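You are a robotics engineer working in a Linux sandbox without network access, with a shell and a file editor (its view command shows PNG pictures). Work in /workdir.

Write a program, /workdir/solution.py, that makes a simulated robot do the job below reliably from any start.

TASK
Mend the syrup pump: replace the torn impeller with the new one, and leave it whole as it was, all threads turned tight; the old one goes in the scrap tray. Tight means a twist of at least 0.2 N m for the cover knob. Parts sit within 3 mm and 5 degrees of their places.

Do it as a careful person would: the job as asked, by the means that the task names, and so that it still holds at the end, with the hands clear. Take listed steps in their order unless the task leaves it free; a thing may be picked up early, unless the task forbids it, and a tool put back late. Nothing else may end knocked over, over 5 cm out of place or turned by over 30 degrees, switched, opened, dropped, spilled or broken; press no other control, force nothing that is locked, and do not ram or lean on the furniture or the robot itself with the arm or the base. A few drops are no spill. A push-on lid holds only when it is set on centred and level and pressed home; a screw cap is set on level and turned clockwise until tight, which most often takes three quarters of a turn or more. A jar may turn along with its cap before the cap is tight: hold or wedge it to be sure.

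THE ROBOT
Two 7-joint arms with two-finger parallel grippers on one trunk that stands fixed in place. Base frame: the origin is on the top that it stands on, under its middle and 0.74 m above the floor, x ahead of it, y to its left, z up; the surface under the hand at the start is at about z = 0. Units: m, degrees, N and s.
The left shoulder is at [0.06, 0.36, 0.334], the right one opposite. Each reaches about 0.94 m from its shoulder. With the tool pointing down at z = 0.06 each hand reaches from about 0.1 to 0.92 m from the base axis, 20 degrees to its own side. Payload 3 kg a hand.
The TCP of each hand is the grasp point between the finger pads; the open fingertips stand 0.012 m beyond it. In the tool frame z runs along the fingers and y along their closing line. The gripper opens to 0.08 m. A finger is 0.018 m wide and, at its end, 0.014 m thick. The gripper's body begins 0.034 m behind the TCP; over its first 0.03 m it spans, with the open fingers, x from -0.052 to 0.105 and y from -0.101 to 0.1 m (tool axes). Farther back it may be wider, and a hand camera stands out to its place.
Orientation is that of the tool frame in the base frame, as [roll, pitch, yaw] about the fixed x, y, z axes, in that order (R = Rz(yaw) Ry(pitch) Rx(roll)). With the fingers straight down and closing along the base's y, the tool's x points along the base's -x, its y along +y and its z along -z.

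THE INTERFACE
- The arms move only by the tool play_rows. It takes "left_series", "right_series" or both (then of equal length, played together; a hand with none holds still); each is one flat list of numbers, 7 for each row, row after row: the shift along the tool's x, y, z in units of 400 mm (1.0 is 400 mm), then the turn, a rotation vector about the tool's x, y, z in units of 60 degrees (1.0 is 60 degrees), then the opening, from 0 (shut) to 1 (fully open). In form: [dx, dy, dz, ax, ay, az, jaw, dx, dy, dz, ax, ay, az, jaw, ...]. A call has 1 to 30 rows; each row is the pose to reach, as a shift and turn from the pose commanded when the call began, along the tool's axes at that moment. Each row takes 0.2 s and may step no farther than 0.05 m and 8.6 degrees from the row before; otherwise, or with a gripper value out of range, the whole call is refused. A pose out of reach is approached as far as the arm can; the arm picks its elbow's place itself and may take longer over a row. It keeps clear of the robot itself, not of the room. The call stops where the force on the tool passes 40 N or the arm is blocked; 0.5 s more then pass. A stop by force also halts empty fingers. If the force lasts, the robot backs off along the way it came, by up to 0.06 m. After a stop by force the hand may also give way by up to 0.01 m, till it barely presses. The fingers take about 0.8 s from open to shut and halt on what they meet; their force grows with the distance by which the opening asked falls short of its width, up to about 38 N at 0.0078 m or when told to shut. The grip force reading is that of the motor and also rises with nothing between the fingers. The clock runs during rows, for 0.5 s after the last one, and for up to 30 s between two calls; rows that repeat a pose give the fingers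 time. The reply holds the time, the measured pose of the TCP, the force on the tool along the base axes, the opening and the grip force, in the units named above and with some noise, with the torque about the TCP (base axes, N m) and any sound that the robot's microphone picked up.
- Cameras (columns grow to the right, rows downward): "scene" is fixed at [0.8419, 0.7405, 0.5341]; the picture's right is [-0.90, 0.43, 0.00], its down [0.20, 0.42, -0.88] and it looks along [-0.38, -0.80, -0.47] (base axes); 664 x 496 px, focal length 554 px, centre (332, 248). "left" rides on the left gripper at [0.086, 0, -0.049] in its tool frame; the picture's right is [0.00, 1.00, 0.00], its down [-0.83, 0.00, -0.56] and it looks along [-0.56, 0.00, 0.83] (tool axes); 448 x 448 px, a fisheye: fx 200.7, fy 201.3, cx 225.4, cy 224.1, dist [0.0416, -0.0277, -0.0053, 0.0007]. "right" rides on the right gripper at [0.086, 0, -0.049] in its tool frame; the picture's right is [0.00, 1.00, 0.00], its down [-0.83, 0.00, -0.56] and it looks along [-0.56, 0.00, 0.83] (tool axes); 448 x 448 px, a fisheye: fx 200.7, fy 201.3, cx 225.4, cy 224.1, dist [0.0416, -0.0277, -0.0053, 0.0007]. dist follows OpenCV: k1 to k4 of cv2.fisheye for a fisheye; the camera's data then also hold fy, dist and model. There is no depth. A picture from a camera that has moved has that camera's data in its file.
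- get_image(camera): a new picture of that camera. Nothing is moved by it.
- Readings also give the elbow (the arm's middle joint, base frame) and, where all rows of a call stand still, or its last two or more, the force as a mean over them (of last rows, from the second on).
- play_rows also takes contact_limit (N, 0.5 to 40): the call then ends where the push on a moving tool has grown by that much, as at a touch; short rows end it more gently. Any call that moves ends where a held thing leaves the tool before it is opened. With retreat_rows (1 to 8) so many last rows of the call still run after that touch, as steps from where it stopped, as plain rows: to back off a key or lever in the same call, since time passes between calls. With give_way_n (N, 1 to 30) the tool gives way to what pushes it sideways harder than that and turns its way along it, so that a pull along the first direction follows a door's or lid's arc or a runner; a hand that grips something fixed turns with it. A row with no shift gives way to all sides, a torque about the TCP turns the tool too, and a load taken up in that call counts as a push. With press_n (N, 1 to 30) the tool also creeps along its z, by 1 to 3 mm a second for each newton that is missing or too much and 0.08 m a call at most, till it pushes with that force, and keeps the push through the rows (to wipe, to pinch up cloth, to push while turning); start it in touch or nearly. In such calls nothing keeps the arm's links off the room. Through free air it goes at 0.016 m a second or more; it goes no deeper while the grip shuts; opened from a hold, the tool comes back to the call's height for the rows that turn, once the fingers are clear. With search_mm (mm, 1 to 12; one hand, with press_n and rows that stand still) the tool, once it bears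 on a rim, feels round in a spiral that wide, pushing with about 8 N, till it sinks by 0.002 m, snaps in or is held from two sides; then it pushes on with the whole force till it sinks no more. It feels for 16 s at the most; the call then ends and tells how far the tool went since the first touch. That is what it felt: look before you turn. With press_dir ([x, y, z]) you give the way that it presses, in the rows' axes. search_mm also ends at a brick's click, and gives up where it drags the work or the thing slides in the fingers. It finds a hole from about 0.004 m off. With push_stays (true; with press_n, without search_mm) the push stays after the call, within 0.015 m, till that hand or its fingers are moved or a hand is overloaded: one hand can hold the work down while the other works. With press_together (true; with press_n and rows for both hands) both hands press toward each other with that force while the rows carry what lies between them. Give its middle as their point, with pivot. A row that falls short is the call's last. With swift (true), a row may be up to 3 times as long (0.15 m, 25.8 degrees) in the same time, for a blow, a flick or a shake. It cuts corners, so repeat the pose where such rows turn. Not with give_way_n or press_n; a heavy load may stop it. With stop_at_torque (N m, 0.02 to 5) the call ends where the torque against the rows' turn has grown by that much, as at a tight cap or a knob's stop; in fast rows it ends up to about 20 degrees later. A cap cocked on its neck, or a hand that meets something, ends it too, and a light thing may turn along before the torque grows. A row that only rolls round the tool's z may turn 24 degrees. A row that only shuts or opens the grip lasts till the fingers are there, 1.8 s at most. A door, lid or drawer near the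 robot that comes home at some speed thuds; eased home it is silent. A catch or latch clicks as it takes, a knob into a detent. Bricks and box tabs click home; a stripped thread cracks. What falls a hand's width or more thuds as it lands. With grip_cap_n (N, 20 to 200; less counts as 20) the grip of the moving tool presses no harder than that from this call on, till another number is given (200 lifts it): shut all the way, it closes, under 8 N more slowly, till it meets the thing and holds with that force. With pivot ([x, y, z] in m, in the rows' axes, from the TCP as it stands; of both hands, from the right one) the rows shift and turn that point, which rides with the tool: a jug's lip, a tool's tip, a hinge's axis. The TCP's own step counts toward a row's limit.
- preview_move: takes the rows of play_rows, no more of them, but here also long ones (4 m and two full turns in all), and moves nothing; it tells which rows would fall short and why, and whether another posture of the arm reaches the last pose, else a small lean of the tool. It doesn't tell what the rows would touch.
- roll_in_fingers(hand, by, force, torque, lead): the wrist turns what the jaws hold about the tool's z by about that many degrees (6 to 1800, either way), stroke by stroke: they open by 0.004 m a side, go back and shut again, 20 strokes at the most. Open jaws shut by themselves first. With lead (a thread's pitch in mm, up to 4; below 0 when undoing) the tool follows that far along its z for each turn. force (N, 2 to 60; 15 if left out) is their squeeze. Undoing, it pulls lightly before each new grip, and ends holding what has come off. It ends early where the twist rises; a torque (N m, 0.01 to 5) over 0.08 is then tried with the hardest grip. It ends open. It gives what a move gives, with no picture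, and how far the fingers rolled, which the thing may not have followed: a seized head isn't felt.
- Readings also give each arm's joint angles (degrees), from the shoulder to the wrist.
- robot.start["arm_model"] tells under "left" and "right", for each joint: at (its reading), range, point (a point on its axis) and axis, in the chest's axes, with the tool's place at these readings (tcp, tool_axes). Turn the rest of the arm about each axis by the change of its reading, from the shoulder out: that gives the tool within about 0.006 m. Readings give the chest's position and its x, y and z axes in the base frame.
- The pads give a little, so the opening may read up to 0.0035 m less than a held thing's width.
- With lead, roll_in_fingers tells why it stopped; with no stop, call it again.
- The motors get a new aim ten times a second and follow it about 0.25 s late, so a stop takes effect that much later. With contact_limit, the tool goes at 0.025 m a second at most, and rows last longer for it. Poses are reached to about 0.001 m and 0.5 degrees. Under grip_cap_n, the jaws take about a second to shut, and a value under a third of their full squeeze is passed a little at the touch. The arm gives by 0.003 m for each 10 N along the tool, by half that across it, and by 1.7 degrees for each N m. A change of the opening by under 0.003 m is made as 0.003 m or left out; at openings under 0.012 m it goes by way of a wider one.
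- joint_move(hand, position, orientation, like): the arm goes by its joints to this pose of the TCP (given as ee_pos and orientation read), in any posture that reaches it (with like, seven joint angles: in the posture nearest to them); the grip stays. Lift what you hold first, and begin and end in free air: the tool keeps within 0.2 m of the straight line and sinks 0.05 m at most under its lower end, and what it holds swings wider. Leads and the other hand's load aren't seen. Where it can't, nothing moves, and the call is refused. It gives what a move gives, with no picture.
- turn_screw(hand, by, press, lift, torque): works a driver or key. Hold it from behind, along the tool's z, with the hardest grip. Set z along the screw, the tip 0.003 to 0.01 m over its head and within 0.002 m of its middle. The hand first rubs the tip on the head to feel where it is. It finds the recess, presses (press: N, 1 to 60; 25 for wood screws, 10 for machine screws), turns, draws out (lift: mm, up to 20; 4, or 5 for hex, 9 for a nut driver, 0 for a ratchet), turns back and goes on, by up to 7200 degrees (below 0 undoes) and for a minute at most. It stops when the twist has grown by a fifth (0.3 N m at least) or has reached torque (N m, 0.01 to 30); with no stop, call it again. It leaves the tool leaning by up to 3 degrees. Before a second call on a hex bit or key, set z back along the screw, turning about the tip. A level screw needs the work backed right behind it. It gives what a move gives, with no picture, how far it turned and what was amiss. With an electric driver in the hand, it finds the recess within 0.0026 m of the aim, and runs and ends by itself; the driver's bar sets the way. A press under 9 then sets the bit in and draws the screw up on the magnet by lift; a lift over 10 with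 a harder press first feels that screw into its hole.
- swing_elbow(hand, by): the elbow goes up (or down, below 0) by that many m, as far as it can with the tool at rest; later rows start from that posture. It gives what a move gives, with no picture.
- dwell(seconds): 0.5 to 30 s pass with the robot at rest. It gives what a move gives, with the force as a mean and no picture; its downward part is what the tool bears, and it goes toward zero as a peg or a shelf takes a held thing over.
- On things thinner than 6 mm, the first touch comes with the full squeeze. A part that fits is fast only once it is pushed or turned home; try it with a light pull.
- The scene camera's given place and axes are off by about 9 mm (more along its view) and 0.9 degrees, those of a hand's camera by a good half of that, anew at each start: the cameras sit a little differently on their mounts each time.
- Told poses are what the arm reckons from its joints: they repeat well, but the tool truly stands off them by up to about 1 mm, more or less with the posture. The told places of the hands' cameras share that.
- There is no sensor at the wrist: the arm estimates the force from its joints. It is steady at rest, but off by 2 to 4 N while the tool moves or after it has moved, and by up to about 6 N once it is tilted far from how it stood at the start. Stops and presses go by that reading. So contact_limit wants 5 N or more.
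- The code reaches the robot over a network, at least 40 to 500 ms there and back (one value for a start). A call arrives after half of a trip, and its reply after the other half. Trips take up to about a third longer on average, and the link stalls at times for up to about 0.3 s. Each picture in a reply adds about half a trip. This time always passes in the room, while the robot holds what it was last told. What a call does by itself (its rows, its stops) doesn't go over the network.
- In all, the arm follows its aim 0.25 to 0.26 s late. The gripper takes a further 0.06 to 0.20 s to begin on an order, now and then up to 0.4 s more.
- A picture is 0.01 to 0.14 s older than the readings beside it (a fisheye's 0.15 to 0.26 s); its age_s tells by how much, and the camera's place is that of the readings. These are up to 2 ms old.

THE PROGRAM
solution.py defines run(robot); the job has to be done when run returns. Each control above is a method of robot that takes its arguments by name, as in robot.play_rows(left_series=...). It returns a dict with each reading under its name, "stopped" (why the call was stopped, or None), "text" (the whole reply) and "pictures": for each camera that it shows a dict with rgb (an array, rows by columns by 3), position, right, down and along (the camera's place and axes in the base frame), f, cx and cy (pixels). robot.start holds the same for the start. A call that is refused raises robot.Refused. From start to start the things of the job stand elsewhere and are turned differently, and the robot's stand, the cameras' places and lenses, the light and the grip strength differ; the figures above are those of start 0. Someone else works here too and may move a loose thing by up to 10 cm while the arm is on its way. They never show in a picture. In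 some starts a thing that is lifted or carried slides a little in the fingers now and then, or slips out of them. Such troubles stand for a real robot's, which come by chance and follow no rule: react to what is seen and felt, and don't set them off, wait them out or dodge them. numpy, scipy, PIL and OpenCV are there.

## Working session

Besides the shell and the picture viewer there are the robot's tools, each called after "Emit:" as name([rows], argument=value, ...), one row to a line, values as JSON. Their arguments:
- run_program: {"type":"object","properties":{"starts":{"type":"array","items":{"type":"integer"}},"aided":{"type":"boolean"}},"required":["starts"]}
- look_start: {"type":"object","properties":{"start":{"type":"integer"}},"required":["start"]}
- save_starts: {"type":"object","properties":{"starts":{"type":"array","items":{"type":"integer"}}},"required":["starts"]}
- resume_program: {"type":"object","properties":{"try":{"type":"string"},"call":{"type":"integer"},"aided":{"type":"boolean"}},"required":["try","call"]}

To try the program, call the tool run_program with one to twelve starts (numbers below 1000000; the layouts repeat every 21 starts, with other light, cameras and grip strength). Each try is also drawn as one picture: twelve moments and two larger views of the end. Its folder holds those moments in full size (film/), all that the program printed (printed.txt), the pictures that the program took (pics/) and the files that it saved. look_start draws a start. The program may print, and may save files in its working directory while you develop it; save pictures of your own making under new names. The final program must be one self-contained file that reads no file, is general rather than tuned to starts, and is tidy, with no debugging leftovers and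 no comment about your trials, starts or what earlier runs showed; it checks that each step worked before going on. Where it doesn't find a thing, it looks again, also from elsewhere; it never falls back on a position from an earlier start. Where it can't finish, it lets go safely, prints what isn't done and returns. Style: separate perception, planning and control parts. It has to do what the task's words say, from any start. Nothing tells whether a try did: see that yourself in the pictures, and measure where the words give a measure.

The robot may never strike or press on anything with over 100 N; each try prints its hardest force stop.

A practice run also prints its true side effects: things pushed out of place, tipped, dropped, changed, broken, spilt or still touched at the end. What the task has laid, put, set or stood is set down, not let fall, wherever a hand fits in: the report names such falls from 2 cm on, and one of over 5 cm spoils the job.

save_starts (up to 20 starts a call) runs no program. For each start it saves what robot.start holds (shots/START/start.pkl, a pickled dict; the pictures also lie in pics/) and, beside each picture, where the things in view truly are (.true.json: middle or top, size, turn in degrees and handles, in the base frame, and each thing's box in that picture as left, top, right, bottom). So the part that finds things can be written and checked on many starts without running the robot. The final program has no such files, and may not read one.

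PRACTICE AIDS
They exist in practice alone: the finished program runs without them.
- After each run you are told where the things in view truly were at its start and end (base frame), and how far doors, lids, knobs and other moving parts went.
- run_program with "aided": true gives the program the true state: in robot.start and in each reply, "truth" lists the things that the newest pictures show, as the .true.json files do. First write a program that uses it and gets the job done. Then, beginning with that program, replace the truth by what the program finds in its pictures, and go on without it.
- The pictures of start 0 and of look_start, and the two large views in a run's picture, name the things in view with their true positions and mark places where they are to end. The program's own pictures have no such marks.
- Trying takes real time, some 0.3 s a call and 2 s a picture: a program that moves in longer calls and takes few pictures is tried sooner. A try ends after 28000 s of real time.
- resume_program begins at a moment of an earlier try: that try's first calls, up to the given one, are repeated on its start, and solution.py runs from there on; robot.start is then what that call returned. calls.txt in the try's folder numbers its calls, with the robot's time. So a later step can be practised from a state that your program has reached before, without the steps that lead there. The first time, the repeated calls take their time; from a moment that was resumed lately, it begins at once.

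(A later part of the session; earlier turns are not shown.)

```bash
cd /workdir && cat src/c_view.py src/d_fit.py
```

```text
# ---------------------------------------------------------------------------
# Perception: pictures
# ---------------------------------------------------------------------------

def ramp(values, low, high):
    return np.clip((values - low) / (high - low), 0, 1).astype(np.float32)


class View:
    """One picture of a hand's fisheye camera, with the tool's pose and the camera's place on the tool."""

    def __init__(self, picture, tool, opening, mount):
        self.image = cv2.GaussianBlur(picture["rgb"].astype(np.float32), (0, 0), 0.6)
        self.tool, self.opening, self.mount = tool, opening, mount
        self.focal = np.array([picture["f"], picture.get("fy", picture["f"])])
        self.centre = np.array([picture["cx"], picture["cy"]]) - 0.5
        self.lens = np.r_[np.asarray(picture["dist"])[::-1], 1.0]
        self.maps = {}

    @property
    def camera(self):
        return self.tool @ self.mount

    def pixels(self, points):
        """The pixels of points given in the camera's frame."""
        radius = np.maximum(np.hypot(points[..., 0], points[..., 1]), 1e-9)
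        angle = np.minimum(np.arctan2(radius, points[..., 2]), 1.35)
        scale = angle * np.polyval(self.lens, angle ** 2) / radius
        return points[..., :2] * scale[..., None] * self.focal + self.centre

    def rays(self, pixels):
        """Unit rays through pixels, in the camera's frame."""
        flat = (np.asarray(pixels, float) - self.centre) / self.focal
        radius = np.maximum(np.linalg.norm(flat, axis=-1), 1e-9)
        angles = np.linspace(0, 1.35, 200)
        angle = np.interp(radius, angles * np.polyval(self.lens, angles ** 2), angles)
        return np.concatenate([flat * (np.sin(angle) / radius)[..., None], np.cos(angle)[..., None]], axis=-1)

    def project(self, points):
        return self.pixels(apply(inverse(self.camera), points))

    def inside(self, pixels, margin=8):
        return np.linalg.norm(pixels - self.centre, axis=-1) < min(self.image.shape[:2]) / 2 - margin

    def clear(self, pixels):
        """Which pixels the gripper's own body leaves free."""
        rays = self.rays(pixels) @ self.mount[:3, :3].T
        return rays[..., 2] > -0.27 * rays[..., 0]

    def likeness(self, colour):
        """How much each pixel looks like one of the parts' colours, from 0 to 1."""
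        if not self.maps:
            pixels = self.image[::3, ::3].reshape(-1, 3)
            plain = pixels[(pixels.min(1) > 0.75 * pixels.max(1)) & (pixels.max(1) > 40)]
            white = np.median(plain[plain.sum(1) > 0.9 * np.median(plain.sum(1))], axis=0)
            red, green, blue = np.log((self.image + 6) / (white + 6)).transpose(2, 0, 1)
            light, cool, bluish = (red + green + blue) / 3, green - red, blue - green
            self.maps = {
                GREY: ramp(light, -0.75, -0.25) * ramp(np.hypot(cool, bluish), 0.2, 0.06),
                TEAL: ramp(cool, 0.05, 0.15) * ramp(bluish, -0.08, 0.0) * ramp(bluish, 0.35, 0.2),
                DARK: ramp(light, -0.35, -0.95) * ramp(np.abs(cool), 0.16, 0.07),
                BLUE: ramp(bluish, 0.1, 0.4),
                RED: ramp(cool, -0.1, -0.55) * ramp(bluish, -0.5, -0.3)}
        return self.maps[colour]

    def fingers(self, shape, mount=None):
        """Both fingers as bodies in the camera's frame."""
        to_camera = inverse(self.mount if mount is None else mount)
        return [(shape, to_camera @ f) for f in finger_frames(self.opening)]

    def bodies(self, bodies):
        """Bodies given in the base frame, in the camera's frame."""
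        to_camera = inverse(self.camera)
        return [(shape, to_camera @ pose) for shape, pose in bodies]
# ---------------------------------------------------------------------------
# Perception: fitting shapes to edges
# ---------------------------------------------------------------------------

def cast(bodies, rays):
    """The distance and colour of what each ray from the camera meets first."""
    depth, colour = np.full(len(rays), np.inf), np.zeros(len(rays), int)
    for shape, pose in bodies:
        eye, local = inverse(pose)[:3, 3], rays @ pose[:3, :3]
        for solid in shape.bodies:
            run = solid.entry(eye, local)
            nearer = run < depth
            depth[nearer], colour[nearer] = run[nearer], solid.colour
    return depth, colour


def sample(image, pixels):
    pixels = pixels.astype(np.float32)
    return cv2.remap(image, pixels[..., 0], pixels[..., 1], cv2.INTER_LINEAR, borderMode=cv2.BORDER_REPLICATE)


class Contour:
    """The edge points of one body that a view should show, and where the picture has them."""

    def __init__(self, view, bodies, index, whole=False):
        shape, pose = bodies[index]
        chosen = shape.outline(inverse(pose)[:3, 3])
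        points = apply(pose, shape.points[chosen])
        pixels = view.pixels(points)
        along = view.pixels(points + shape.tangents[chosen] @ pose[:3, :3].T * 1e-4) - pixels
        span = np.linalg.norm(along, axis=1) * 1e4 * shape.lengths[chosen]
        reach = np.linalg.norm(points, axis=1)
        keep = cast([bodies[index]], unit(points))[0] > reach - 0.0012
        possible = span[keep].sum()
        if not whole:
            keep &= view.inside(pixels) & view.clear(pixels)
        keep[keep] = cast(bodies[:index] + bodies[index + 1:], unit(points[keep]))[0] > reach[keep] - 0.0012
        self.share = span[keep].sum() / max(possible, 1.0)
        self.view, self.bodies, self.index = view, bodies, index
        self.points, self.pixels = shape.points[chosen][keep], pixels[keep]
        self.normals = unit(along[keep])[:, ::-1] * (1, -1)
        self.weights = np.minimum(span[keep] / 3, 1.0)
        self.offsets, self.found = np.zeros(len(self.points)), np.zeros(len(self.points), bool)

    def profiles(self, image, steps):
        line = self.pixels[:, None] + self.normals[:, None] * steps[None, :, None]
        side = self.normals[:, None, ::-1] * (1, -1)
        return sum(sample(image, line + side * k) for k in (-1, 0, 1)) / 3

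    def select(self, keep):
        for name in ("points", "pixels", "normals", "weights", "offsets", "found"):
            setattr(self, name, getattr(self, name)[keep])

    def thinned(self, count):
        """Indices of about so many points, evenly spread."""
        total = np.cumsum(self.weights)
        return np.unique(np.searchsorted(total, np.linspace(0, total[-1], count))) if len(total) else []

    def face(self, colour):
        """Keeps the points on the border of a colour, with their normals turned into it."""
        behind, ahead = (cast(self.bodies, self.view.rays(self.pixels + self.normals * k))[1] for k in (-0.8, 0.8))
        sign = (ahead == colour).astype(float) - (behind == colour)
        self.normals = self.normals * sign[:, None]
        self.select(sign != 0)

    def search(self, reach, colour=None):
        """Looks across each edge for a step: of any kind, or into the given colour."""
        if colour:
            self.face(colour)
        if not len(self.points):
            return self
        steps = np.arange(-reach - 1, reach + 1.01, 0.5)
        if colour:
            values = self.profiles(self.view.likeness(colour), steps)
            strength, least = values[:, 2:] - values[:, :-2], 0.08
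        else:
            values = self.profiles(self.view.image, steps)
            strength, least = np.linalg.norm(values[:, 2:] - values[:, :-2], axis=2), 4.0
        before, here, after = strength[:, :-2], strength[:, 1:-1], strength[:, 2:]
        peaks = (here >= before) & (here > after) & (here > least)
        score = np.where(peaks, np.sqrt(np.abs(here)) * np.exp(-(steps[2:-2] / reach) ** 2), 0)
        rows, best = np.arange(len(score)), score.argmax(1)
        before, here, after = before[rows, best], here[rows, best], after[rows, best]
        self.found = score[rows, best] > 0
        fraction = 0.25 * (before - after) / np.minimum(before - 2 * here + after, -1e-6)
        self.offsets = np.where(self.found, steps[2:-2][best] + fraction, 0)
        return self

    def misses(self, pose):
        """How far each point lies from its edge in the picture, in pixels, with the body at that pose."""
        return ((self.view.pixels(apply(pose, self.points)) - self.pixels) * self.normals).sum(1) - self.offsets


def agreement(contours, within=0.9):
    """The share of the expected edges that the pictures show in place."""
    total = sum(c.weights.sum() for c in contours)
    return sum(c.weights[c.found & (np.abs(c.offsets) < within)].sum() for c in contours) / max(total, 8.0)


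def align(arrange, spread, stages, guess=None):
    """Fits parameters so that the edges of shapes fall on those of the pictures.

    arrange(parameters) gives, for each view, (view, fitted bodies, hiding bodies) with poses in the
    camera's frame. spread is each parameter's prior deviation, stages are (reach in pixels, colours).
    """
    spread = np.asarray(spread, float)
    state = np.zeros(len(spread)) if guess is None else np.asarray(guess) / spread

    def look(reach, colours):
        return [(v, Contour(view, fitted + hiding, i).search(reach, colour))
                for v, (view, fitted, hiding) in enumerate(arrange(state * spread))
                for i in range(len(fitted)) for colour in colours]

    def misses(contours, at):
        views = arrange(at * spread)
        return np.concatenate([c.misses(views[v][1][c.index][1]) for v, c in contours])

    for reach, colours in stages:
        contours = look(reach, colours)
        weights = np.concatenate([c.weights * c.found for _, c in contours])
        base = misses(contours, state)
        slope = np.stack([misses(contours, state + 0.01 * e) - base for e in np.eye(len(state))], 1) / 0.01
        step = np.zeros(len(state))
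        for scale in np.geomspace(reach * 0.7, max(0.35, reach * 0.15), 5):
            trust = weights / (1 + ((base + slope @ step) / scale) ** 2) ** 2 / (2.5 * scale) ** 2
            step = np.linalg.solve(slope.T @ (slope * trust[:, None]) + np.eye(len(state)),
                                   -slope.T @ (trust * base) - state)
        state = state + step
    return state * spread, [c for _, c in look(2, (None,))]
```

```bash
cd /workdir && cat src/e_see.py src/f_plan.py
```

```text
# ---------------------------------------------------------------------------
# Perception: finding things
# ---------------------------------------------------------------------------

FINE = [(3, (None,)), (2, (None,)), (2, (None,))]


def coarse(colours, *reaches):
    return [(reach, colours) for reach in reaches]


def calibrate(views, scene, stages, with_fingers=True):
    """Fits the camera's place on the hand together with the pump's and the board's poses."""
    mount, pump, board = views[0].mount, scene.pump.pose, scene.board.pose
    riders = [(t.kind.shape, inverse(pump) @ t.pose) for t in scene.assembly() if t is not scene.old]
    others = [t.body for t in scene.others(scene.board, *scene.assembly())]

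    def unpack(x):
        return (mount @ nudge(x), pump @ upright(x[6], x[7], x[8], x[9]), board @ upright(x[10], x[11], x[8], x[12]))

    def arrange(x):
        new_mount, new_pump, new_board = unpack(x)
        world = [(shape, new_pump @ seat) for shape, seat in riders] + [(BOARD.shape, new_board)]
        result = []
        for k, view in enumerate(views):
            to_camera = inverse(shifted(view.tool, x[13 + 3 * k:16 + 3 * k]) @ new_mount)
            pads, fingers = view.fingers(PAD, new_mount), view.fingers(FINGER, new_mount)
            result.append((view, [(shape, to_camera @ pose) for shape, pose in world] + pads * with_fingers,
                           [(shape, to_camera @ pose) for shape, pose in others] + fingers
                           + pads * (not with_fingers)))
        return result

    spread = [0.006, 0.006, 0.009] + [0.6] * 3 + [0.01, 0.01, 0.0005, 3, 0.01, 0.01, 3] + [0.0003] * 3 * len(views)
    x, contours = align(arrange, spread, stages)
    mount, pump, scene.board.pose = unpack(x)
    scene.set_pump(pump)
    for view in views:
        view.mount = mount
    return agreement(contours)


class Sighting:
    """A pose that fits a picture, and how well."""

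    def __init__(self, pose, edges, colour, seen):
        self.pose, self.edges, self.colour, self.seen = pose, edges, colour, seen
        self.score = edges * colour * min(1.0, seen / 0.5)


def colour_match(view, bodies, index, colour):
    """How much of a body's visible face has its colour."""
    shape, pose = bodies[index]
    corners = view.pixels(apply(pose, shape.corners))
    low, high = corners.min(0), corners.max(0)
    pixels = np.stack(np.meshgrid(*np.linspace(low, high, 28).T), axis=-1).reshape(-1, 2)
    pixels = pixels[view.inside(pixels) & view.clear(pixels)]
    rays = view.rays(pixels)
    own, colours = cast([bodies[index]], rays)
    pixels = pixels[(colours == colour) & (own <= cast(bodies, rays)[0])]
    return float(sample(view.likeness(colour), pixels[None]).mean()) if len(pixels) > 8 else 0.0


def fit(view, kind, pose, others, spread, stages=FINE, pivot=None, riders=()):
    """Refines a pose in one picture. spread holds the prior deviations along and about the pivot's axes."""
    pivot = frame(pose[:3, 3]) if pivot is None else pivot
    group = [(kind.shape, pose)] + list(riders)
    hiding = view.bodies(others) + view.fingers(PAD) + view.fingers(FINGER)

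    def moved(x):
        change = pivot @ nudge(x) @ inverse(pivot)
        return [(shape, change @ at) for shape, at in group]

    x, contours = align(lambda x: [(view, view.bodies(moved(x)), hiding)], spread, stages)
    bodies = view.bodies(moved(x)) + hiding
    colour = colour_match(view, bodies, 0, kind.colour) if kind.colour else 1.0
    return Sighting(moved(x)[0][1], agreement(contours), min(1.0, colour / 0.75), max(c.share for c in contours))


def scan(view, kind, poses, others, radius, step, count=4):
    """Slides poses over a level square and gives those whose outlines suit the picture best."""
    line = np.arange(-radius, radius + step / 2, step)
    offsets = np.stack(np.meshgrid(line, line, [0.0]), axis=-1).reshape(-1, 3)
    to_camera = inverse(view.camera)
    shifts = offsets @ to_camera[:3, :3].T
    blur = 0.4 * step * view.focal[0] / np.linalg.norm(apply(to_camera, poses[0][:3, 3]))
    image = cv2.GaussianBlur(view.likeness(kind.colour) if kind.colour else view.image, (0, 0), max(blur, 0.7))
    scores = np.zeros((len(poses), len(offsets)))
    for k, pose in enumerate(poses):
        contour = Contour(view, view.bodies([(kind.shape, pose)] + list(others)), 0, whole=True)
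        if kind.colour:
            contour.face(kind.colour)
        contour.select(contour.thinned(70))
        if len(contour.points) < 10:
            continue
        pixels = view.pixels(apply(to_camera @ pose, contour.points) + shifts[:, None])
        across = contour.normals * max(blur, 1.0) * 1.3
        steps = sample(image, pixels + across) - sample(image, pixels - across)
        if not kind.colour:
            along = across[:, ::-1] * (1, -1)
            noise = np.abs(sample(image, pixels + along) - sample(image, pixels - along)).mean(2)
            steps = np.tanh(np.abs(steps).mean(2) / 12) - np.tanh(noise / 12)
        scores[k] = (steps * (view.inside(pixels) & view.clear(pixels))).mean(1)
    best = []
    for _ in range(count):
        k, i = np.unravel_index(scores.argmax(), scores.shape)
        if scores[k, i] < 0.08:
            break
        best.append((scores[k, i], shifted(poses[k], offsets[i])))
        scores[k, np.linalg.norm(offsets - offsets[i], axis=1) < max(3 * step, kind.radius / 2)] = 0
    return best


def turned(pose, degrees):
    """The pose turned about the vertical through its origin."""
    return frame(pose[:3, 3], turn("z", degrees) @ pose[:3, :3])


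def scenery(scene, *things):
    return [t.body for t in scene.others(scene.board, *things)]


def candidates(view, scene, thing, centres, radius, step, yaws, count):
    """The most promising level poses of a thing around some places."""
    group = scene.assembly() if thing is scene.pump else [thing]
    hiding = scenery(scene, *group) if len(centres) == 1 and radius < 0.02 else []
    found = []
    for centre in centres:
        pixel = view.project(centre[:3, 3])
        if view.inside(pixel, -40) and view.clear(pixel - (0, 40)):
            found += scan(view, thing.kind, [turned(centre, yaw) for yaw in yaws], hiding, radius, step)
    return [pose for _, pose in sorted(found, key=lambda entry: -entry[0])[:count]]


def settle(view, scene, thing, pose, slack):
    """Fits a thing that rests level near a pose."""
    group = scene.assembly() if thing is scene.pump else [thing]
    stages = (coarse((thing.kind.colour,), 5, 3) if thing.kind.colour else []) + FINE
    if thing is scene.tray:
        stages = coarse((RED,), 8, 5, 3)
    for _ in range(2):
        height = scene.level(thing, pose)
        pose = along_sight(view, pose, height)
        riders = [(t.kind.shape, pose @ t.seat) for t in group[1:] if t.kind.period == 180]
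        sighting = fit(view, thing.kind, pose, scenery(scene, *group), (slack, slack, 0, 0, 0, 6), stages, None, riders)
        pose = sighting.pose
        if abs(scene.level(thing, pose) - height) < 0.001:
            break
    return sighting


def along_sight(view, pose, height):
    """The pose slid along the line of sight to another height."""
    sight = pose[:3, 3] - view.camera[:3, 3]
    return shifted(pose, sight * (height - pose[2, 3]) / sight[2])


def find_near(view, scene, thing):
    """Looks for a loose thing where it was last seen."""
    step = 0.004 if thing in (scene.pump, scene.tray) else 0.002
    poses = candidates(view, scene, thing, [thing.pose], 4 * step, step, range(-20, 21, 5), 2)
    return best_sighting(thing, [settle(view, scene, thing, pose, 0.003) for pose in [thing.pose] + poses])


def find_anywhere(view, scene, thing):
    """Looks for a loose thing in the whole picture."""
    step = 0.008 if thing in (scene.pump, scene.tray) else 0.004
    size = 30 * step
    centres = [upright(x, y, BOARD_TOP) for x in np.arange(WORK_X[0] + size / 2, WORK_X[1] + size / 2, size)
               for y in np.arange(WORK_Y[0] + size / 2, WORK_Y[1] + size / 2, size)]
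    poses = candidates(view, scene, thing, centres, size / 2, step, range(0, thing.kind.period, 12), 8)
    sightings = [settle(view, scene, thing, pose, 0.006) for pose in poses]
    twins = [t for t in scene.others(thing) if t.kind is thing.kind]
    return best_sighting(thing, [s for s in sightings if all(gap(s.pose, t.pose) > t.kind.radius for t in twins)])


def best_sighting(thing, sightings):
    best = max(sightings, key=lambda s: s.score, default=None)
    return best if best and best.score > thing.kind.least_score else None


def find_board(view, scene):
    """The board under the pump, turned so that its rails are where the picture has them."""
    poses = [turned(scene.pump.pose, yaw) for yaw in range(-30, 31, 5)]
    found = scan(view, BOARD, poses, [], 0.12, 0.012, 1)
    return found[0][1] if found else None


def find_rails(view, scene):
    """Which way round the board lies, told by its rails."""
    poses = [turned(scene.board.pose, yaw) for yaw in (0, 180)]
    hiding = scenery(scene, scene.rails)
    return max(poses, key=lambda pose: fit(view, RAILS, pose, hiding, (0.001, 0.001, 0, 0, 0, 0.1)).edges)


def find_on_seat(view, scene, thing):
    """The height and turn of a thing that sits on its stud or shaft."""
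    seat, kind = scene.pump.pose @ thing.seat, thing.kind
    yaws = range(0, 60, 15) if kind.period == 60 else (0,)
    spread = (0.0003, 0.0003, 0.003, 0.3, 0.3, 10 if kind.period == 60 else 1)
    stages = (coarse((kind.colour,), 5, 3) if kind.colour else coarse((None,), 4)) + FINE
    sightings = [fit(view, kind, raised(turned(seat, yaw), rise), scenery(scene, thing), spread, stages)
                 for rise in (0, 0.003, 0.006) for yaw in yaws]
    return best_sighting(thing, sightings)


def find_in_hand(view, scene, thing, grasp):
    """A held thing's pose, which may have shifted between the fingers."""
    kind, others = thing.kind, scenery(scene, thing)
    stages = (coarse((kind.colour,), 6, 4) if kind.colour else coarse((None,), 5, 4)) + FINE

    def attempt(change, spread):
        return fit(view, kind, view.tool @ nudge(change) @ grasp, others, spread, stages, view.tool)

    sighting = attempt(np.zeros(6), (0.001, 0.0003, 0.0007, 0.4, 1.5, 4))
    if sighting.score > kind.good_score:
        return sighting
    sightings = [attempt((x, 0, z, 0, tilt, 0), (0.002, 0.0003, 0.002, 0.7, 5, 6))
                 for x in (-0.003, 0, 0.003) for z in (0, 0.004) for tilt in (-16, -8, 0, 8, 16)]
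    sighting.score += 0.04
    return best_sighting(thing, [sighting] + sightings)
# ---------------------------------------------------------------------------
# Planning. A place of a hand is (x, y, z, yaw, tilt): at yaw 0 its camera is
# on the robot's side, and a positive tilt about the closing line lifts it.
# ---------------------------------------------------------------------------

FINGERTIP = 0.012
POINTING_DOWN = np.diag([-1.0, 1.0, -1.0])
PALM = Shape([Solid(block((-0.03, 0.03), (-0.103, 0.103), (-0.034, -0.11)), GREY, "bulk"),
              Solid(block((-0.054, 0.107), (-0.028, 0.028), (-0.034, -0.09)), GREY, "bulk"),
              Solid(prism(ring(0.08, sides=12), -0.11, -0.25), GREY, "bulk")])
JAW = Shape([Solid(np.vstack([block((-0.01, 0.01), (0, 0.015), (FINGERTIP, -0.007)),
                              block((-0.011, 0.011), (0, 0.028), (-0.024, -0.034))]), GREY, "bulk")])


def hand_pose(place):
    return frame(place[:3], turn("z", place[3]) @ POINTING_DOWN @ turn("y", place[4]))


def place_of(pose, near_yaw):
    yaw = near_yaw + wrap(math.degrees(math.atan2(-pose[0, 1], pose[1, 1])) - near_yaw)
    along = (turn("z", yaw) @ POINTING_DOWN).T @ pose[:3, 2]
    return np.r_[pose[:3, 3], yaw, math.degrees(math.atan2(along[0], along[2]))]


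def above(place, height):
    return np.asarray(place, float) + (0, 0, height, 0, 0)


def mid_yaw(side, point):
    """The yaw at which an arm's wrist is in the middle of its range."""
    return math.degrees(math.atan2(point[1] - side * 0.36, point[0] - 0.06)) - side * 45


def reachable_yaws(side, point, yaw, period, margin=150):
    middle = mid_yaw(side, point)
    return np.arange(yaw + period * math.ceil((middle - margin - yaw) / period), middle + margin, period)


class Surroundings:
    """What a hand has to keep clear of: the things, the board and the leaflet that leans back behind it."""

    def __init__(self, scene, *skipped):
        things = scene.others(scene.board, scene.rails, *skipped)
        self.points = np.vstack([apply(t.pose, t.kind.shape.skin) for t in things])
        self.floor = scene.board.pose[2, 3]
        self.back = scene.board.pose[:3, 1] * -np.sign(scene.board.pose[0, 1])
        self.edge = scene.board.pose[:3, 3] @ self.back + 0.18

    def room(self, place, opening):
        """The least distance of the hand from anything, at a place and on the way down to it."""
        tool = hand_pose(place)
        near = self.points[np.linalg.norm(self.points[:, :2] - place[:2], axis=1) < 0.2]
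        local = np.vstack([apply(inverse(tool), near - rise * UP) for rise in (0, 0.025, 0.05)] + [UP])
        corners = apply(tool, PALM.corners)
        return min(PALM.distance(local).min(),
                   *(JAW.distance(apply(inverse(f), local)).min() for f in finger_frames(opening)),
                   corners[:, 2].min() - self.floor,
                   0.9 * (self.edge + 0.45 * corners[:, 2] - corners @ self.back).min())

    def free(self, pose, radius):
        return np.linalg.norm(self.points[:, :2] - pose[:2, 3], axis=1).min() > radius


def roomiest(places, side, around, opening):
    """Of some places, the one with enough room that strains the wrist least, and its room."""
    rooms = [around.room(place, opening) for place in places]
    merits = [min(room, 0.015) * 1e4 - 0.1 * abs(place[3] - mid_yaw(side, place)) - abs(place[4])
              for place, room in zip(places, rooms)]
    best = int(np.argmax(merits))
    return places[best], rooms[best]


def plan_grip(side, scene, thing):
    """Where the hand takes a thing: from straight above, or else leaning away from what is in the way."""
    kind, around = thing.kind, Surroundings(scene, thing)
    point = apply(thing.pose, (0, 0, kind.grip_height))
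    yaws = reachable_yaws(side, point, heading(thing.pose), kind.period)
    place, room = roomiest([np.r_[point, yaw, 0] for yaw in yaws], side, around, kind.opening)
    if room < 0.005 and not thing.fitted:
        places = [np.r_[point + UP * 0.009 * abs(math.sin(math.radians(tilt))) / 2, yaw, tilt]
                  for yaw in yaws for tilt in (-20, -10, 0, 10, 20, 30, 40)]
        place, room = roomiest(places, side, around, kind.opening)
    return place


def plan_release(side, scene, thing, grasp, target, period):
    """Where the hand has to be for a held thing to lie at a target, turned by any multiple of the period."""
    first = place_of(target @ inverse(grasp), 0)
    places = [place_of(turned(target, yaw - first[3]) @ inverse(grasp), yaw)
              for yaw in reachable_yaws(side, first, first[3], period)]
    return roomiest(places, side, Surroundings(scene, thing), thing.kind.opening)


def plan_rest(side, scene, thing, grasp, avoided):
    """A place to lay a thing down: flat parts on the rails, small ones on a free part of the board."""
    board, around = scene.board.pose, Surroundings(scene, thing)
    rails = [scene.rails.pose @ upright(x, y, RAIL_TOP) for x, y in RAIL_PLACES]
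    wish = np.array([0.5, side * 0.15]) if thing.kind.period == 60 else rails[0][:2, 3]
    wish += (scene.pump.pose[:2, 3] - (0.5, 0) - (0.07, 0)) * (thing.kind.period == 60)
    spots = [board @ upright(x, y, 0) for x in np.arange(-0.3, 0.301, 0.02) for y in np.arange(-0.12, 0.121, 0.02)]
    spots = sorted((s for s in spots if min(gap(s, r) for r in rails) > 0.07 + thing.kind.radius),
                   key=lambda s: np.linalg.norm(s[:2, 3] - wish))
    if thing.kind.period == 180:
        spots = (rails[::-1] if thing is scene.cover else rails) + spots
    for spot in spots:
        if around.free(spot, thing.kind.radius + 0.008) and all(gap(spot, a) > 0.04 for a in avoided):
            place, room = plan_release(side, scene, thing, grasp, spot, 180 if thing.kind.period == 180 else 30)
            if room > 0.012:
                return place
    return None


def cruising_height(scene, load, grasp):
    """How high the hand has to travel for itself and its load to clear everything."""
    top = max(apply(t.pose, t.kind.shape.corners)[:, 2].max() for t in scene.others(load))
    hang = apply(grasp, load.kind.shape.corners)[:, 2].max() if load else 0
    return top + max(hang, FINGERTIP) + 0.014
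```

```bash
cd /workdir && cat src/g_arm.py; cat src/devtail.py 2>/dev/null || cat devtail.py
```

```text
# ---------------------------------------------------------------------------
# Control
# ---------------------------------------------------------------------------

FULL_GRIP = 200
STIFFNESS = 2200.0


class Trouble(Exception):
    """A step did not work out."""


class Arm:
    """One arm with its gripper and camera. aim is the commanded pose and tool the measured one."""

    def __init__(self, robot, name):
        self.robot, self.name, self.side = robot, name, 1 if name == "left" else -1
        self.load, self.grasp = None, None
        self.read(robot.start)
        self.aim, self.opening = self.tool, self.width
        self.yaw = 0.0
        self.yaw = place_of(self.tool, mid_yaw(self.side, self.tool[:3, 3]))[3]
        picture = robot.start["pictures"][name]
        axes = Rotation.from_matrix(np.c_[picture["right"], picture["down"], picture["along"]]).as_matrix()
        self.mount = inverse(self.tool) @ frame(picture["position"], axes)

    def read(self, reply):
        self.tool = frame(reply[self.name + "_ee_pos"], turn("xyz", reply[self.name + "_orientation"]))
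        self.force = np.array(reply[self.name + "_wrist_force"])
        self.width = reply[self.name + "_gripper_width"]

    @property
    def place(self):
        return place_of(self.tool, self.yaw)

    def play(self, steps, **options):
        """Plays steps of (shift, rotation vector) from the aim. Tells whether they all ran."""
        rows = [float(value) for step in steps
                for value in (*np.divide(step[:3], 0.4), *np.divide(step[3:], 60), min(self.opening / 0.08, 1))]
        reply = self.robot.play_rows(**{self.name + "_series": rows}, **options)
        self.read(reply)
        ended = self.aim @ nudge(steps[-1])
        self.aim = self.tool if reply["stopped"] or "press_n" in options else ended
        self.yaw = place_of(self.aim, mid_yaw(self.side, self.tool[:3, 3]))[3]
        if self.load:
            if self.width < 0.6 * self.load.kind.width:
                name, self.load = self.load.name, None
                raise Trouble(f"the {name} slipped out of the fingers")
            self.load.pose = self.tool @ self.grasp
        return not reply["stopped"]

    def move(self, *places, pace=0.035, **options):
        """Goes through places in straight lines, pausing at each. Tells whether it got to the last."""
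        if np.linalg.norm(self.tool[:3, 3] - self.aim[:3, 3]) > 0.0012:
            self.aim = self.tool
        last, path = place_of(self.aim, self.yaw), []
        for place in places:
            change = np.asarray(place, float) - last
            count = math.ceil(max(np.linalg.norm(change[:3]) / pace, np.linalg.norm(change[3:]) / 7.5, 1e-6))
            path += [last + change * min(k / count, 1) for k in range(1, count + 2)]
            last = path[-1]
        for start in range(0, len(path), 22):
            changes = [inverse(self.aim) @ hand_pose(place) for place in path[start:start + 22]]
            steps = [np.r_[c[:3, 3], Rotation.from_matrix(c[:3, :3]).as_rotvec(degrees=True)] for c in changes]
            if not self.play(steps, **options):
                return False
        return True

    def travel(self, place, height):
        """Goes up to a height, across and down to a place, all through free air."""
        here, place = self.place, np.asarray(place, float)
        way = [above(end, height - end[2]) for end in (here, place) if end[2] < height - 0.002]
        if np.linalg.norm(place[:2] - here[:2]) < 0.012 and abs(place[3:] - here[3:]).max() < 12:
            way = []
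        for _ in range(2):
            if not self.move(*way, place):
                raise Trouble(f"the {self.name} hand was stopped on its way")
            miss = self.place - place
            if np.linalg.norm(miss[:3]) < 0.002 and abs(miss[3:]).max() < 2:
                return
            way = []
        raise Trouble(f"the {self.name} hand could not reach its place")

    def rise(self, height, pace=0.01, **options):
        """Shifts the aim straight up or down, which also works while the hand is in touch."""
        count = math.ceil(abs(height) / pace)
        shift = self.aim[:3, :3].T @ UP * height
        return self.play([np.r_[shift * min(k / count, 1), 0, 0, 0] for k in range(1, count + 2)], **options)

    def roll(self, degrees, rise=0.0, **options):
        """Turns the upright hand anticlockwise, seen from above."""
        count = math.ceil(abs(degrees) / 23)
        return self.play([np.array([0, 0, -rise, 0, 0, -degrees]) * k / count for k in range(1, count + 1)], **options)

    def press(self, force, rows):
        self.play([np.zeros(6)] * rows, press_n=force)

    def ease(self):
        """Takes back what the hand still presses with."""
        if self.force[2] > 5:
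            self.rise((self.force[2] - 2) / STIFFNESS)

    def shut(self, force=FULL_GRIP):
        self.opening = 0.0
        self.play([np.zeros(6)], grip_cap_n=force)

    def open(self, opening):
        self.load, self.opening = None, opening
        self.play([np.zeros(6)])

    def take(self, thing):
        """Notes that the shut fingers hold a thing, which they have centred between them."""
        self.load, self.grasp = thing, inverse(self.tool) @ thing.pose
        middle = apply(self.grasp, (0, 0, thing.kind.grip_height))
        self.grasp = shifted(self.grasp, (0, -middle[1], 0))
        thing.fitted = False

    def look(self):
        picture = self.robot.get_image(camera=self.name)["pictures"][self.name]
        return View(picture, self.tool, self.width, self.mount)


# ---- development logging ----
import pickle, traceback, time as _time
_log=open('log.txt','w'); _S={'t':0,'n':0,'calls':0,'truth':None}
def L(*a): _log.write(' '.join(str(x) for x in a)+'\n'); _log.flush()
def P5(p): return '(%.1f %.1f %.1f y%.1f t%.1f)'%(p[0]*1e3,p[1]*1e3,p[2]*1e3,p[3],p[4])
def PP(T): return 'None' if T is None else '(%.1f %.1f %.1f y%.1f l%.1f)'%(*(T[:3,3]*1e3),heading(T),lean(T))
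_print=print
def print(*a): _print('[%.0f]'%_S['t'],*a); L('PRINT',*a)
class _Robot:
    def __init__(s,r): s.r=r; s.start=r.start; s.Refused=r.Refused
    def play_rows(s,**k):
        r=s.r.play_rows(**k); h='left' if 'left_series' in k else 'right'; _S['t']=r['time']; _S['calls']+=1
        ex=[l for l in r['text'].split('\n') if any(w in l for w in('sound','reach','heard','thud','click','crack'))]
        L('  #%d %.1f %s rows%d'%(_S['calls'],r['time'],h[0],len(k[h+'_series'])//7),{a:b for a,b in k.items() if 'series' not in a} or '',P5(place_of(frame(r[h+'_ee_pos'],turn('xyz',r[h+'_orientation'])),90 if h=='right' else -90)),'F',r[h+'_wrist_force'],'Tz',r[h+'_ft_torque'][2],'w',r[h+'_gripper_width'],r[h+'_grip_force'],r['stopped'] or '',' '.join(ex)[:200])
        return r
    def get_image(s,**k):
        r=s.r.get_image(**k); _S['calls']+=1; _S['pic']=r['pictures'][k['camera']]; _S['truth']=r.get('truth'); return r
    def __getattr__(s,n): return getattr(s.r,n)
_look=Arm.look
def _l(s):
    v=_look(s); _S['n']+=1; v.n=_S['n']
    pickle.dump({'pic':_S['pic'],'tool':v.tool,'opening':v.opening,'mount':v.mount,'truth':_S['truth'],'load':s.load and s.load.name,'grasp':s.grasp,'scene':{t.name:(t.pose,t.fitted) for t in _S['job'].scene.things}},open('v%03d.pkl'%_S['n'],'wb'))
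    L('  #%d LOOK v%03d'%(_S['calls'],_S['n'])); return v
Arm.look=_l
def _tr(thing,pose):
    n={'cover':'pump cover','pump':'syrup pump'}.get(thing.name,'cover knob' if 'knob' in thing.name else thing.name)
    c=[t for t in _S['truth'] or [] if t['name']==n and 'centre' in t]
    if not c: return ''
    m=apply(pose,(0,0,c[0]['size'][2]/2 if pose is None else {'syrup pump':.054}.get(n,thing.kind.height/2))); t=min(c,key=lambda t:np.linalg.norm(t['centre']-m))
    return 'ERR %s yaw %.1f truetilt %s'%(((m-t['centre'])*1e3).round(1).tolist(),wrap(heading(pose)-t['yaw']-(30 if thing.kind.period==60 else 0),thing.kind.period),t.get('tilt'))
def _wrapfind(name):
    f=globals()[name]
    def g(view,scene,thing,*a):
        t0=_time.process_time(); s=f(view,scene,thing,*a)
        L('    ',name,'v%03d'%view.n,thing.name,*(('e%.2f c%.2f s%.2f'%(s.edges,s.colour,s.seen),PP(s.pose),_tr(thing,s.pose)) if s else ('NONE',)),'%.1fs'%(_time.process_time()-t0),*(['change',((inverse(view.tool)@s.pose)[:3,3]*1e3-a[0][:3,3]*1e3).round(1),'lean %.1f'%lean(frame(rotation=POINTING_DOWN)@inverse(view.tool)@s.pose)] if s and name=='find_in_hand' else []))
        return s
    globals()[name]=g
for _n in [n for n in list(globals()) if n.startswith('find_') and n not in('find_board','find_rails')]: _wrapfind(_n)
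def _wrapm(name):
    f=getattr(Job,name)
    def g(s,*a,**k):
        L(name.upper(),*[x.name for x in a if hasattr(x,'name')]); r=f(s,*a,**k)
        if name=='survey': L('   surveyed',{t.name:PP(t.pose) for t in s.scene.things if not t.fitted})
        return r
    setattr(Job,name,g)
for _n in ('survey','fetch','lay_down','scrap','slide_on','press_in','screw_on','tighten','recover','stand_up'):
    if hasattr(Job,_n): _wrapm(_n)
_init=Job.__init__
def _i(s,r): _init(s,r); _S['job']=s
Job.__init__=_i
_run=run
def run(robot):
    try: _run(_Robot(robot))
    except Exception: L(traceback.format_exc()); _print(traceback.format_exc()[-900:])
```

```bash
cd /workdir && cat src/h_job.py
```

```text
# ---------------------------------------------------------------------------
# The job
# ---------------------------------------------------------------------------

ATTEMPTS = 6
HOVER = 0.04
TIGHTENING_GRIP = 26
LOOKOUTS = ((0.58, 0.0), (0.58, 0.2), (0.48, -0.1), (0.68, 0.1))


class Job:
    def __init__(self, robot):
        self.scene = Scene()
        self.left, self.right = Arm(robot, "left"), Arm(robot, "right")
        self.to_do = []

    # Getting about and looking

    def travel(self, arm, place):
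        height = cruising_height(self.scene, arm.load, arm.grasp) if self.scene.pump.pose is not None else 0.25
        arm.travel(place, height)

    def park(self, arm):
        self.travel(arm, (0.48, arm.side * 0.38, 0.32, 0, 0))

    def views_around(self, arm):
        """Pictures of the work from one lookout after the other."""
        for x, y in LOOKOUTS:
            self.travel(arm, (x, arm.side * (y + 0.02), 0.3, 0, 15))
            yield arm.look()

    def survey(self, arm):
        """Finds the pump and its board, and how the arm's camera sits on its mount."""
        scene = self.scene
        arm.opening = 0.08
        for overview in self.views_around(arm):
            known = scene.pump.pose
            sighting = find_anywhere(overview, scene, scene.pump)
            if not sighting:
                continue
            yaw = heading(sighting.pose)
            yaw += 180 * round(((90 if known is None else heading(known)) - yaw) / 180)
            scene.set_pump(upright(*sighting.pose[:2, 3], BOARD_TOP, yaw))
            scene.board.pose = find_board(overview, scene)
            if scene.board.pose is None:
                continue
            calibrate([overview], scene, coarse((TEAL, GREY), 12, 8, 4), False)
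            views, arm.mount, arm.opening = [overview], overview.mount, 0.044
            x, y = scene.pump.pose[:2, 3]
            for ahead, yaw, tilt in ((0.02, 0, 20), (0, -180 * arm.side, 0), (0, -90 * arm.side, 0)):
                self.travel(arm, (x + ahead, y, 0.18, yaw, tilt))
                views.append(arm.look())
            calibrate(views, scene, coarse((TEAL, GREY), 16, 10, 6, 4), False)
            if calibrate(views, scene, FINE) > 0.65:
                arm.mount = overview.mount
                scene.rails.pose = find_rails(overview, scene)
                for thing in (scene.tray, scene.new):
                    sighting = find_anywhere(overview, scene, thing)
                    thing.pose = sighting.pose if sighting else thing.pose
                return
        raise Trouble("the pump was not found")

    def note(self, thing, pose):
        """Keeps a thing's new pose, with the turn that its symmetry allows nearest to the old one."""
        if thing.pose is not None:
            change = heading(thing.pose) - heading(pose)
            pose = turned(pose, change - wrap(change, thing.kind.period))
        if thing is self.scene.pump:
            self.scene.set_pump(pose)
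        else:
            thing.pose = pose

    def locate(self, arm, thing, view):
        """Finds a loose thing in the picture, or else from elsewhere. Tells whether it was where expected."""
        scene, before = self.scene, thing.pose
        sighting = before is not None and find_near(view, scene, thing)
        near = bool(sighting)
        sighting = sighting or find_anywhere(view, scene, thing)
        if not sighting:
            sighting = next(filter(None, (find_anywhere(v, scene, thing) for v in self.views_around(arm))), None)
        if not sighting:
            raise Trouble(f"the {thing.name} was not found")
        self.note(thing, sighting.pose)
        return near and gap(before, thing.pose) < 0.01

    def inspect_seat(self, arm, thing):
        """Looks at a thing on the pump from above it. Gives how far it stands over its seat, or None."""
        scene = self.scene
        view = arm.look()
        if not self.locate(arm, scene.pump, view):
            raise Trouble("the pump has moved")
        sighting = find_on_seat(view, scene, thing)
        if not sighting:
            return None
        seat = scene.pump.pose @ thing.seat
        rise = sighting.pose[2, 3] - seat[2, 3]
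        thing.pose = upright(*seat[:2, 3], seat[2, 3] + max(rise, 0), heading(sighting.pose))
        return rise

    # Taking things

    def approach(self, arm, thing):
        """Hovers over a thing till it is seen there, and gives the place from which to grip it."""
        arm.opening = thing.kind.opening
        for _ in range(5):
            if thing.pose is None:
                self.locate(arm, thing, arm.look())
            hover = above(plan_grip(arm.side, self.scene, thing), HOVER)
            self.travel(arm, hover)
            if thing.fitted:
                thing.fitted = self.inspect_seat(arm, thing) is not None
                if not thing.fitted:
                    thing.pose = None
                    continue
            elif not self.locate(arm, thing, arm.look()):
                continue
            place = plan_grip(arm.side, self.scene, thing)
            self.travel(arm, above(place, HOVER))
            return place
        raise Trouble(f"the {thing.name} was not seen from close by")

    def grip(self, arm, thing, place, force=FULL_GRIP):
        """Lowers the open hand to a place and shuts it on a thing."""
        if not arm.move(above(place, 0.012), place, pace=0.008, contact_limit=14):
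            raise Trouble(f"the fingers met something on the way to the {thing.name}")
        self.shut_on(arm, thing, force)

    def shut_on(self, arm, thing, force=FULL_GRIP):
        arm.shut(force)
        if not -0.0055 < arm.width - thing.kind.width < 0.004:
            raise Trouble(f"the fingers did not get hold of the {thing.name}")

    def fetch(self, arm, thing):
        """Takes a thing up, from the pump or from wherever it lies."""
        place = self.approach(arm, thing)
        if thing.fitted and thing.kind is KNOB:
            self.unscrew(arm, thing, place)
            lift = 0.012
        else:
            self.grip(arm, thing, place)
            if thing is self.scene.old and thing.fitted:
                self.scene.new.seat = turned(thing.seat, heading(thing.pose) - heading(self.scene.pump.pose @ thing.seat))
            lift = 0.045 if thing.fitted else 0.015
            arm.take(thing)
        if not arm.rise(lift, pace=0.004):
            raise Trouble(f"the {thing.name} did not come up")

    def unscrew(self, arm, knob, place):
        """Undoes a knob stroke by stroke till it follows a light pull."""
        yaws = reachable_yaws(arm.side, place, place[3], 60, 158)
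        span = yaws[-1] - yaws[0]
        place = np.r_[place[:3], yaws[0], 0]
        self.travel(arm, above(place, HOVER))
        self.grip(arm, knob, place)
        for _ in range(math.ceil(9 * 360 / span)):
            arm.roll(span, PITCH * span / 360)
            height = arm.tool[2, 3]
            arm.rise(0.003)
            if arm.tool[2, 3] - height > 0.0018:
                self.take_knob(arm, knob)
                return
            arm.rise(-0.003)
            arm.open(KNOB.opening)
            arm.roll(-span)
            self.shut_on(arm, knob)
        raise Trouble(f"the {knob.name} does not come off")

    def take_knob(self, arm, knob):
        knob.pose = upright(*knob.pose[:2, 3], arm.tool[2, 3] - KNOB.grip_height, arm.place[3])
        arm.take(knob)

    # Putting things down

    def check_grasp(self, arm, view):
        sighting = find_in_hand(view, self.scene, arm.load, arm.grasp)
        if not sighting:
            raise Trouble(f"the {arm.load.name} is not in the fingers as it should be")
        arm.grasp = inverse(view.tool) @ sighting.pose
        arm.load.pose = sighting.pose

    def lower(self, arm, place, pace=0.004):
        """Lowers the load till it bears or the place is reached, and gives how much is missing."""
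        arm.move(above(place, -0.0006), pace=pace, contact_limit=9)
        arm.ease()
        return arm.tool[2, 3] - place[2]

    def release(self, arm):
        arm.open(arm.load.kind.opening)
        arm.rise(HOVER, pace=0.02)

    def lay_down(self, arm, thing):
        """Sets the load down on the board."""
        avoided = []
        for _ in range(3):
            place = plan_rest(arm.side, self.scene, thing, arm.grasp, avoided)
            if place is None:
                break
            spot = hand_pose(place) @ arm.grasp
            self.travel(arm, above(place, 0.02))
            self.check_grasp(arm, arm.look())
            place = place_of(spot @ inverse(arm.grasp), place[3])
            self.travel(arm, above(place, 0.012))
            if self.lower(arm, place) < 0.004:
                thing.pose = upright(*thing.pose[:2, 3], spot[2, 3], heading(thing.pose))
                self.release(arm)
                return
            avoided.append(spot)
        raise Trouble(f"there is no place to lay the {thing.name} down")

    def scrap(self, arm, thing):
        """Sets the load down in the scrap tray."""
        scene = self.scene
        if scene.tray.pose is None:
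            self.locate(arm, scene.tray, arm.look())
        for _ in range(4):
            target = raised(scene.tray.pose, TRAY_FLOOR)
            place, _ = plan_release(arm.side, scene, thing, arm.grasp, target, 30)
            self.travel(arm, above(place, 0.05))
            if self.locate(arm, scene.tray, arm.look()):
                place[:2] += scene.tray.pose[:2, 3] - target[:2, 3]
                self.travel(arm, above(place, 0.025))
                if self.lower(arm, above(place, -0.002)) < 0.012:
                    thing.pose = upright(*thing.pose[:2, 3], target[2, 3], heading(thing.pose))
                    self.release(arm)
                    return
        raise Trouble("the torn impeller could not be set into the tray")

    # Fitting things to the pump

    def line_up(self, arm, thing, clearance, choose):
        """Holds the load right over its seat, and gives the hand's place with it seated."""
        scene = self.scene
        for _ in range(4):
            place = choose()
            self.travel(arm, above(place, clearance))
            view = arm.look()
            in_place = self.locate(arm, scene.pump, view)
            if not in_place:
                continue
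            self.check_grasp(arm, view)
            middle = apply(arm.grasp, (0, 0, thing.kind.grip_height))
            if lean(frame(rotation=POINTING_DOWN) @ arm.grasp) > 3 or np.linalg.norm(middle) > 0.0035:
                self.lay_down(arm, thing)
                raise Trouble(f"the {thing.name} had shifted in the fingers")
            better = choose(place[3])
            if np.linalg.norm(better[:3] - place[:3]) < 0.002 and abs(better[3:] - place[3:]).max() < 3:
                self.travel(arm, above(better, clearance - 0.004))
                return better
        raise Trouble(f"the {thing.name} could not be lined up")

    def seated_place(self, arm, thing, near_yaw=None):
        """The hand's place with the load on its seat: the roomiest one, or that nearest to a yaw."""
        seat, period = self.scene.pump.pose @ thing.seat, thing.kind.period
        if near_yaw is None:
            return plan_release(arm.side, self.scene, thing, arm.grasp, seat, period)[0]
        change = near_yaw - place_of(seat @ inverse(arm.grasp), near_yaw)[3]
        return place_of(turned(seat, change - wrap(change, period)) @ inverse(arm.grasp), near_yaw)

    def let_go_on_seat(self, arm, thing):
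        """Releases the load on the pump, and gives how far it is then seen over its seat."""
        thing.fitted = True
        self.release(arm)
        rise = self.inspect_seat(arm, thing)
        if rise is None:
            thing.fitted, thing.pose = False, None
            raise Trouble(f"the {thing.name} is not on its seat")
        return rise

    def slide_on(self, arm, thing):
        """Lowers the plate or the cover over both studs."""
        clearance = STUD_TOP - thing.seat[2, 3] + 0.009
        for _ in range(3):
            place = self.line_up(arm, thing, clearance, functools.partial(self.seated_place, arm, thing))
            if self.lower(arm, place, 0.003) < 0.005:
                if self.let_go_on_seat(arm, thing) > 0.0015:
                    raise Trouble(f"the {thing.name} does not lie flat")
                return
            arm.rise(clearance, pace=0.005)
        self.lay_down(arm, thing)
        raise Trouble(f"the {thing.name} does not go over the studs")

    def press_in(self, arm, thing):
        """Sets the new impeller on its shaft and presses it home."""
        if abs(arm.place[4]) > 3:
            self.lay_down(arm, thing)
            self.fetch(arm, thing)
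        place = self.line_up(arm, thing, 0.044, functools.partial(self.seated_place, arm, thing))
        self.lower(arm, place, 0.003)
        for _ in range(4):
            before = arm.tool[2, 3]
            arm.press(30, 12)
            if before - arm.tool[2, 3] < 0.0004:
                break
        missing = arm.tool[2, 3] - place[2]
        arm.ease()
        if missing > 0.006:
            arm.rise(0.045, pace=0.004)
            self.lay_down(arm, thing)
            raise Trouble("the new impeller does not go onto the shaft")
        if self.let_go_on_seat(arm, thing) > 0.0012:
            raise Trouble("the new impeller is not home")

    def screw_on(self, arm, knob):
        """Starts a knob on its stud, runs it down and tightens it."""
        def choose(near_yaw=None):
            seat = self.scene.pump.pose @ knob.seat
            place = np.r_[seat[:3, 3], mid_yaw(arm.side, seat[:3, 3]) + 150, 0]
            place[:3] -= hand_pose(place)[:3, :3] @ arm.grasp[:3, 3]
            return place

        seated = self.line_up(arm, knob, STUD_TOP - knob.seat[2, 3] + 0.009, choose)
        if self.lower(arm, above(seated, 0.004), 0.002) > 0.0035:
            arm.rise(0.015)
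            raise Trouble(f"the {knob.name} missed its stud")
        arm.roll(-300, press_n=5)
        height = arm.tool[2, 3]
        arm.ease()
        arm.rise(0.004)
        if arm.tool[2, 3] - height > 0.002:
            raise Trouble(f"the {knob.name} did not take the thread")
        knob.fitted = True
        arm.open(KNOB.opening)
        arm.move(np.r_[seated[:2], height, arm.place[3], 0])
        while height > seated[2] + 0.0012:
            arm.roll(300)
            self.shut_on(arm, knob, TIGHTENING_GRIP)
            arm.roll(-300, -PITCH * 300 / 360)
            arm.open(KNOB.opening)
            height -= PITCH * 300 / 360
        arm.rise(HOVER, pace=0.02)
        self.tighten(arm, knob)

    def tighten(self, arm, knob):
        """Turns a knob with a measured grip till it is seen to stay behind the fingers."""
        before = None
        for _ in range(10):
            rise = self.inspect_seat(arm, knob)
            if rise is None:
                raise Trouble(f"the {knob.name} is not on its stud")
            yaw = heading(knob.pose)
            if before is not None and abs(wrap(yaw - before, 60)) < 10:
                if rise > 0.0015:
                    raise Trouble(f"the {knob.name} jams before it is down")
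                return
            point = apply(knob.pose, (0, 0, KNOB.grip_height))
            place = np.r_[point, reachable_yaws(arm.side, point, yaw, 60, 158)[-1], 0]
            self.travel(arm, above(place, HOVER))
            self.grip(arm, knob, place, TIGHTENING_GRIP)
            arm.roll(-210, -min(max(rise, 0), PITCH / 2))
            arm.open(KNOB.opening)
            arm.rise(HOVER, pace=0.02)
            before = yaw
        raise Trouble(f"the {knob.name} does not get tight")

    # The whole job

    def transfer(self, arm, thing, deliver):
        """Fetches a thing and delivers it, beginning again when something goes wrong."""
        for attempt in range(ATTEMPTS):
            try:
                if arm.load is not thing:
                    self.fetch(arm, thing)
                deliver(arm, thing)
                return
            except Trouble as trouble:
                print(f"{trouble}; trying again" if attempt < ATTEMPTS - 1 else trouble)
                self.recover(arm, thing)
        raise Trouble(f"gave up on the {thing.name}")

    def recover(self, arm, thing):
        if not arm.load:
            arm.open(max(arm.width, thing.kind.opening))
            if not thing.fitted and thing.pose is not None:
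                thing.pose = upright(*thing.pose[:2, 3], self.scene.level(thing, thing.pose), heading(thing.pose))
        arm.rise(0.03)

    def mend(self):
        scene, left, right = self.scene, self.left, self.right
        shell = scene.knobs + [scene.cover, scene.plate]
        steps = [(right, thing, self.lay_down, f"taking off the {thing.name}") for thing in shell]
        steps += [(left, scene.old, self.scrap, "scrapping the torn impeller"),
                  (left, scene.new, self.press_in, "fitting the new impeller")]
        steps += [(right, thing, self.screw_on if thing.kind is KNOB else self.slide_on,
                   f"putting back the {thing.name}") for thing in shell[::-1]]
        self.to_do = [words for *_, words in steps]
        working, surveyed = None, []
        for arm, thing, deliver, words in steps:
            if arm is not working:
                self.park(left if arm is right else right)
                working = arm
            if arm not in surveyed:
                self.survey(arm)
                surveyed.append(arm)
            self.transfer(arm, thing, deliver)
            self.to_do.remove(words)

    def finish(self):
        """Sets down whatever is still held and takes the hands away."""
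        for arm in (self.right, self.left):
            try:
                if arm.load:
                    self.lay_down(arm, arm.load)
                self.park(arm)
            except Trouble as trouble:
                print(trouble)


def run(robot):
    job = Job(robot)
    try:
        job.mend()
    except (Trouble, robot.Refused) as trouble:
        print(trouble)
    job.finish()
    print("Not done: " + ", ".join(job.to_do) if job.to_do else "The pump is mended.")
```

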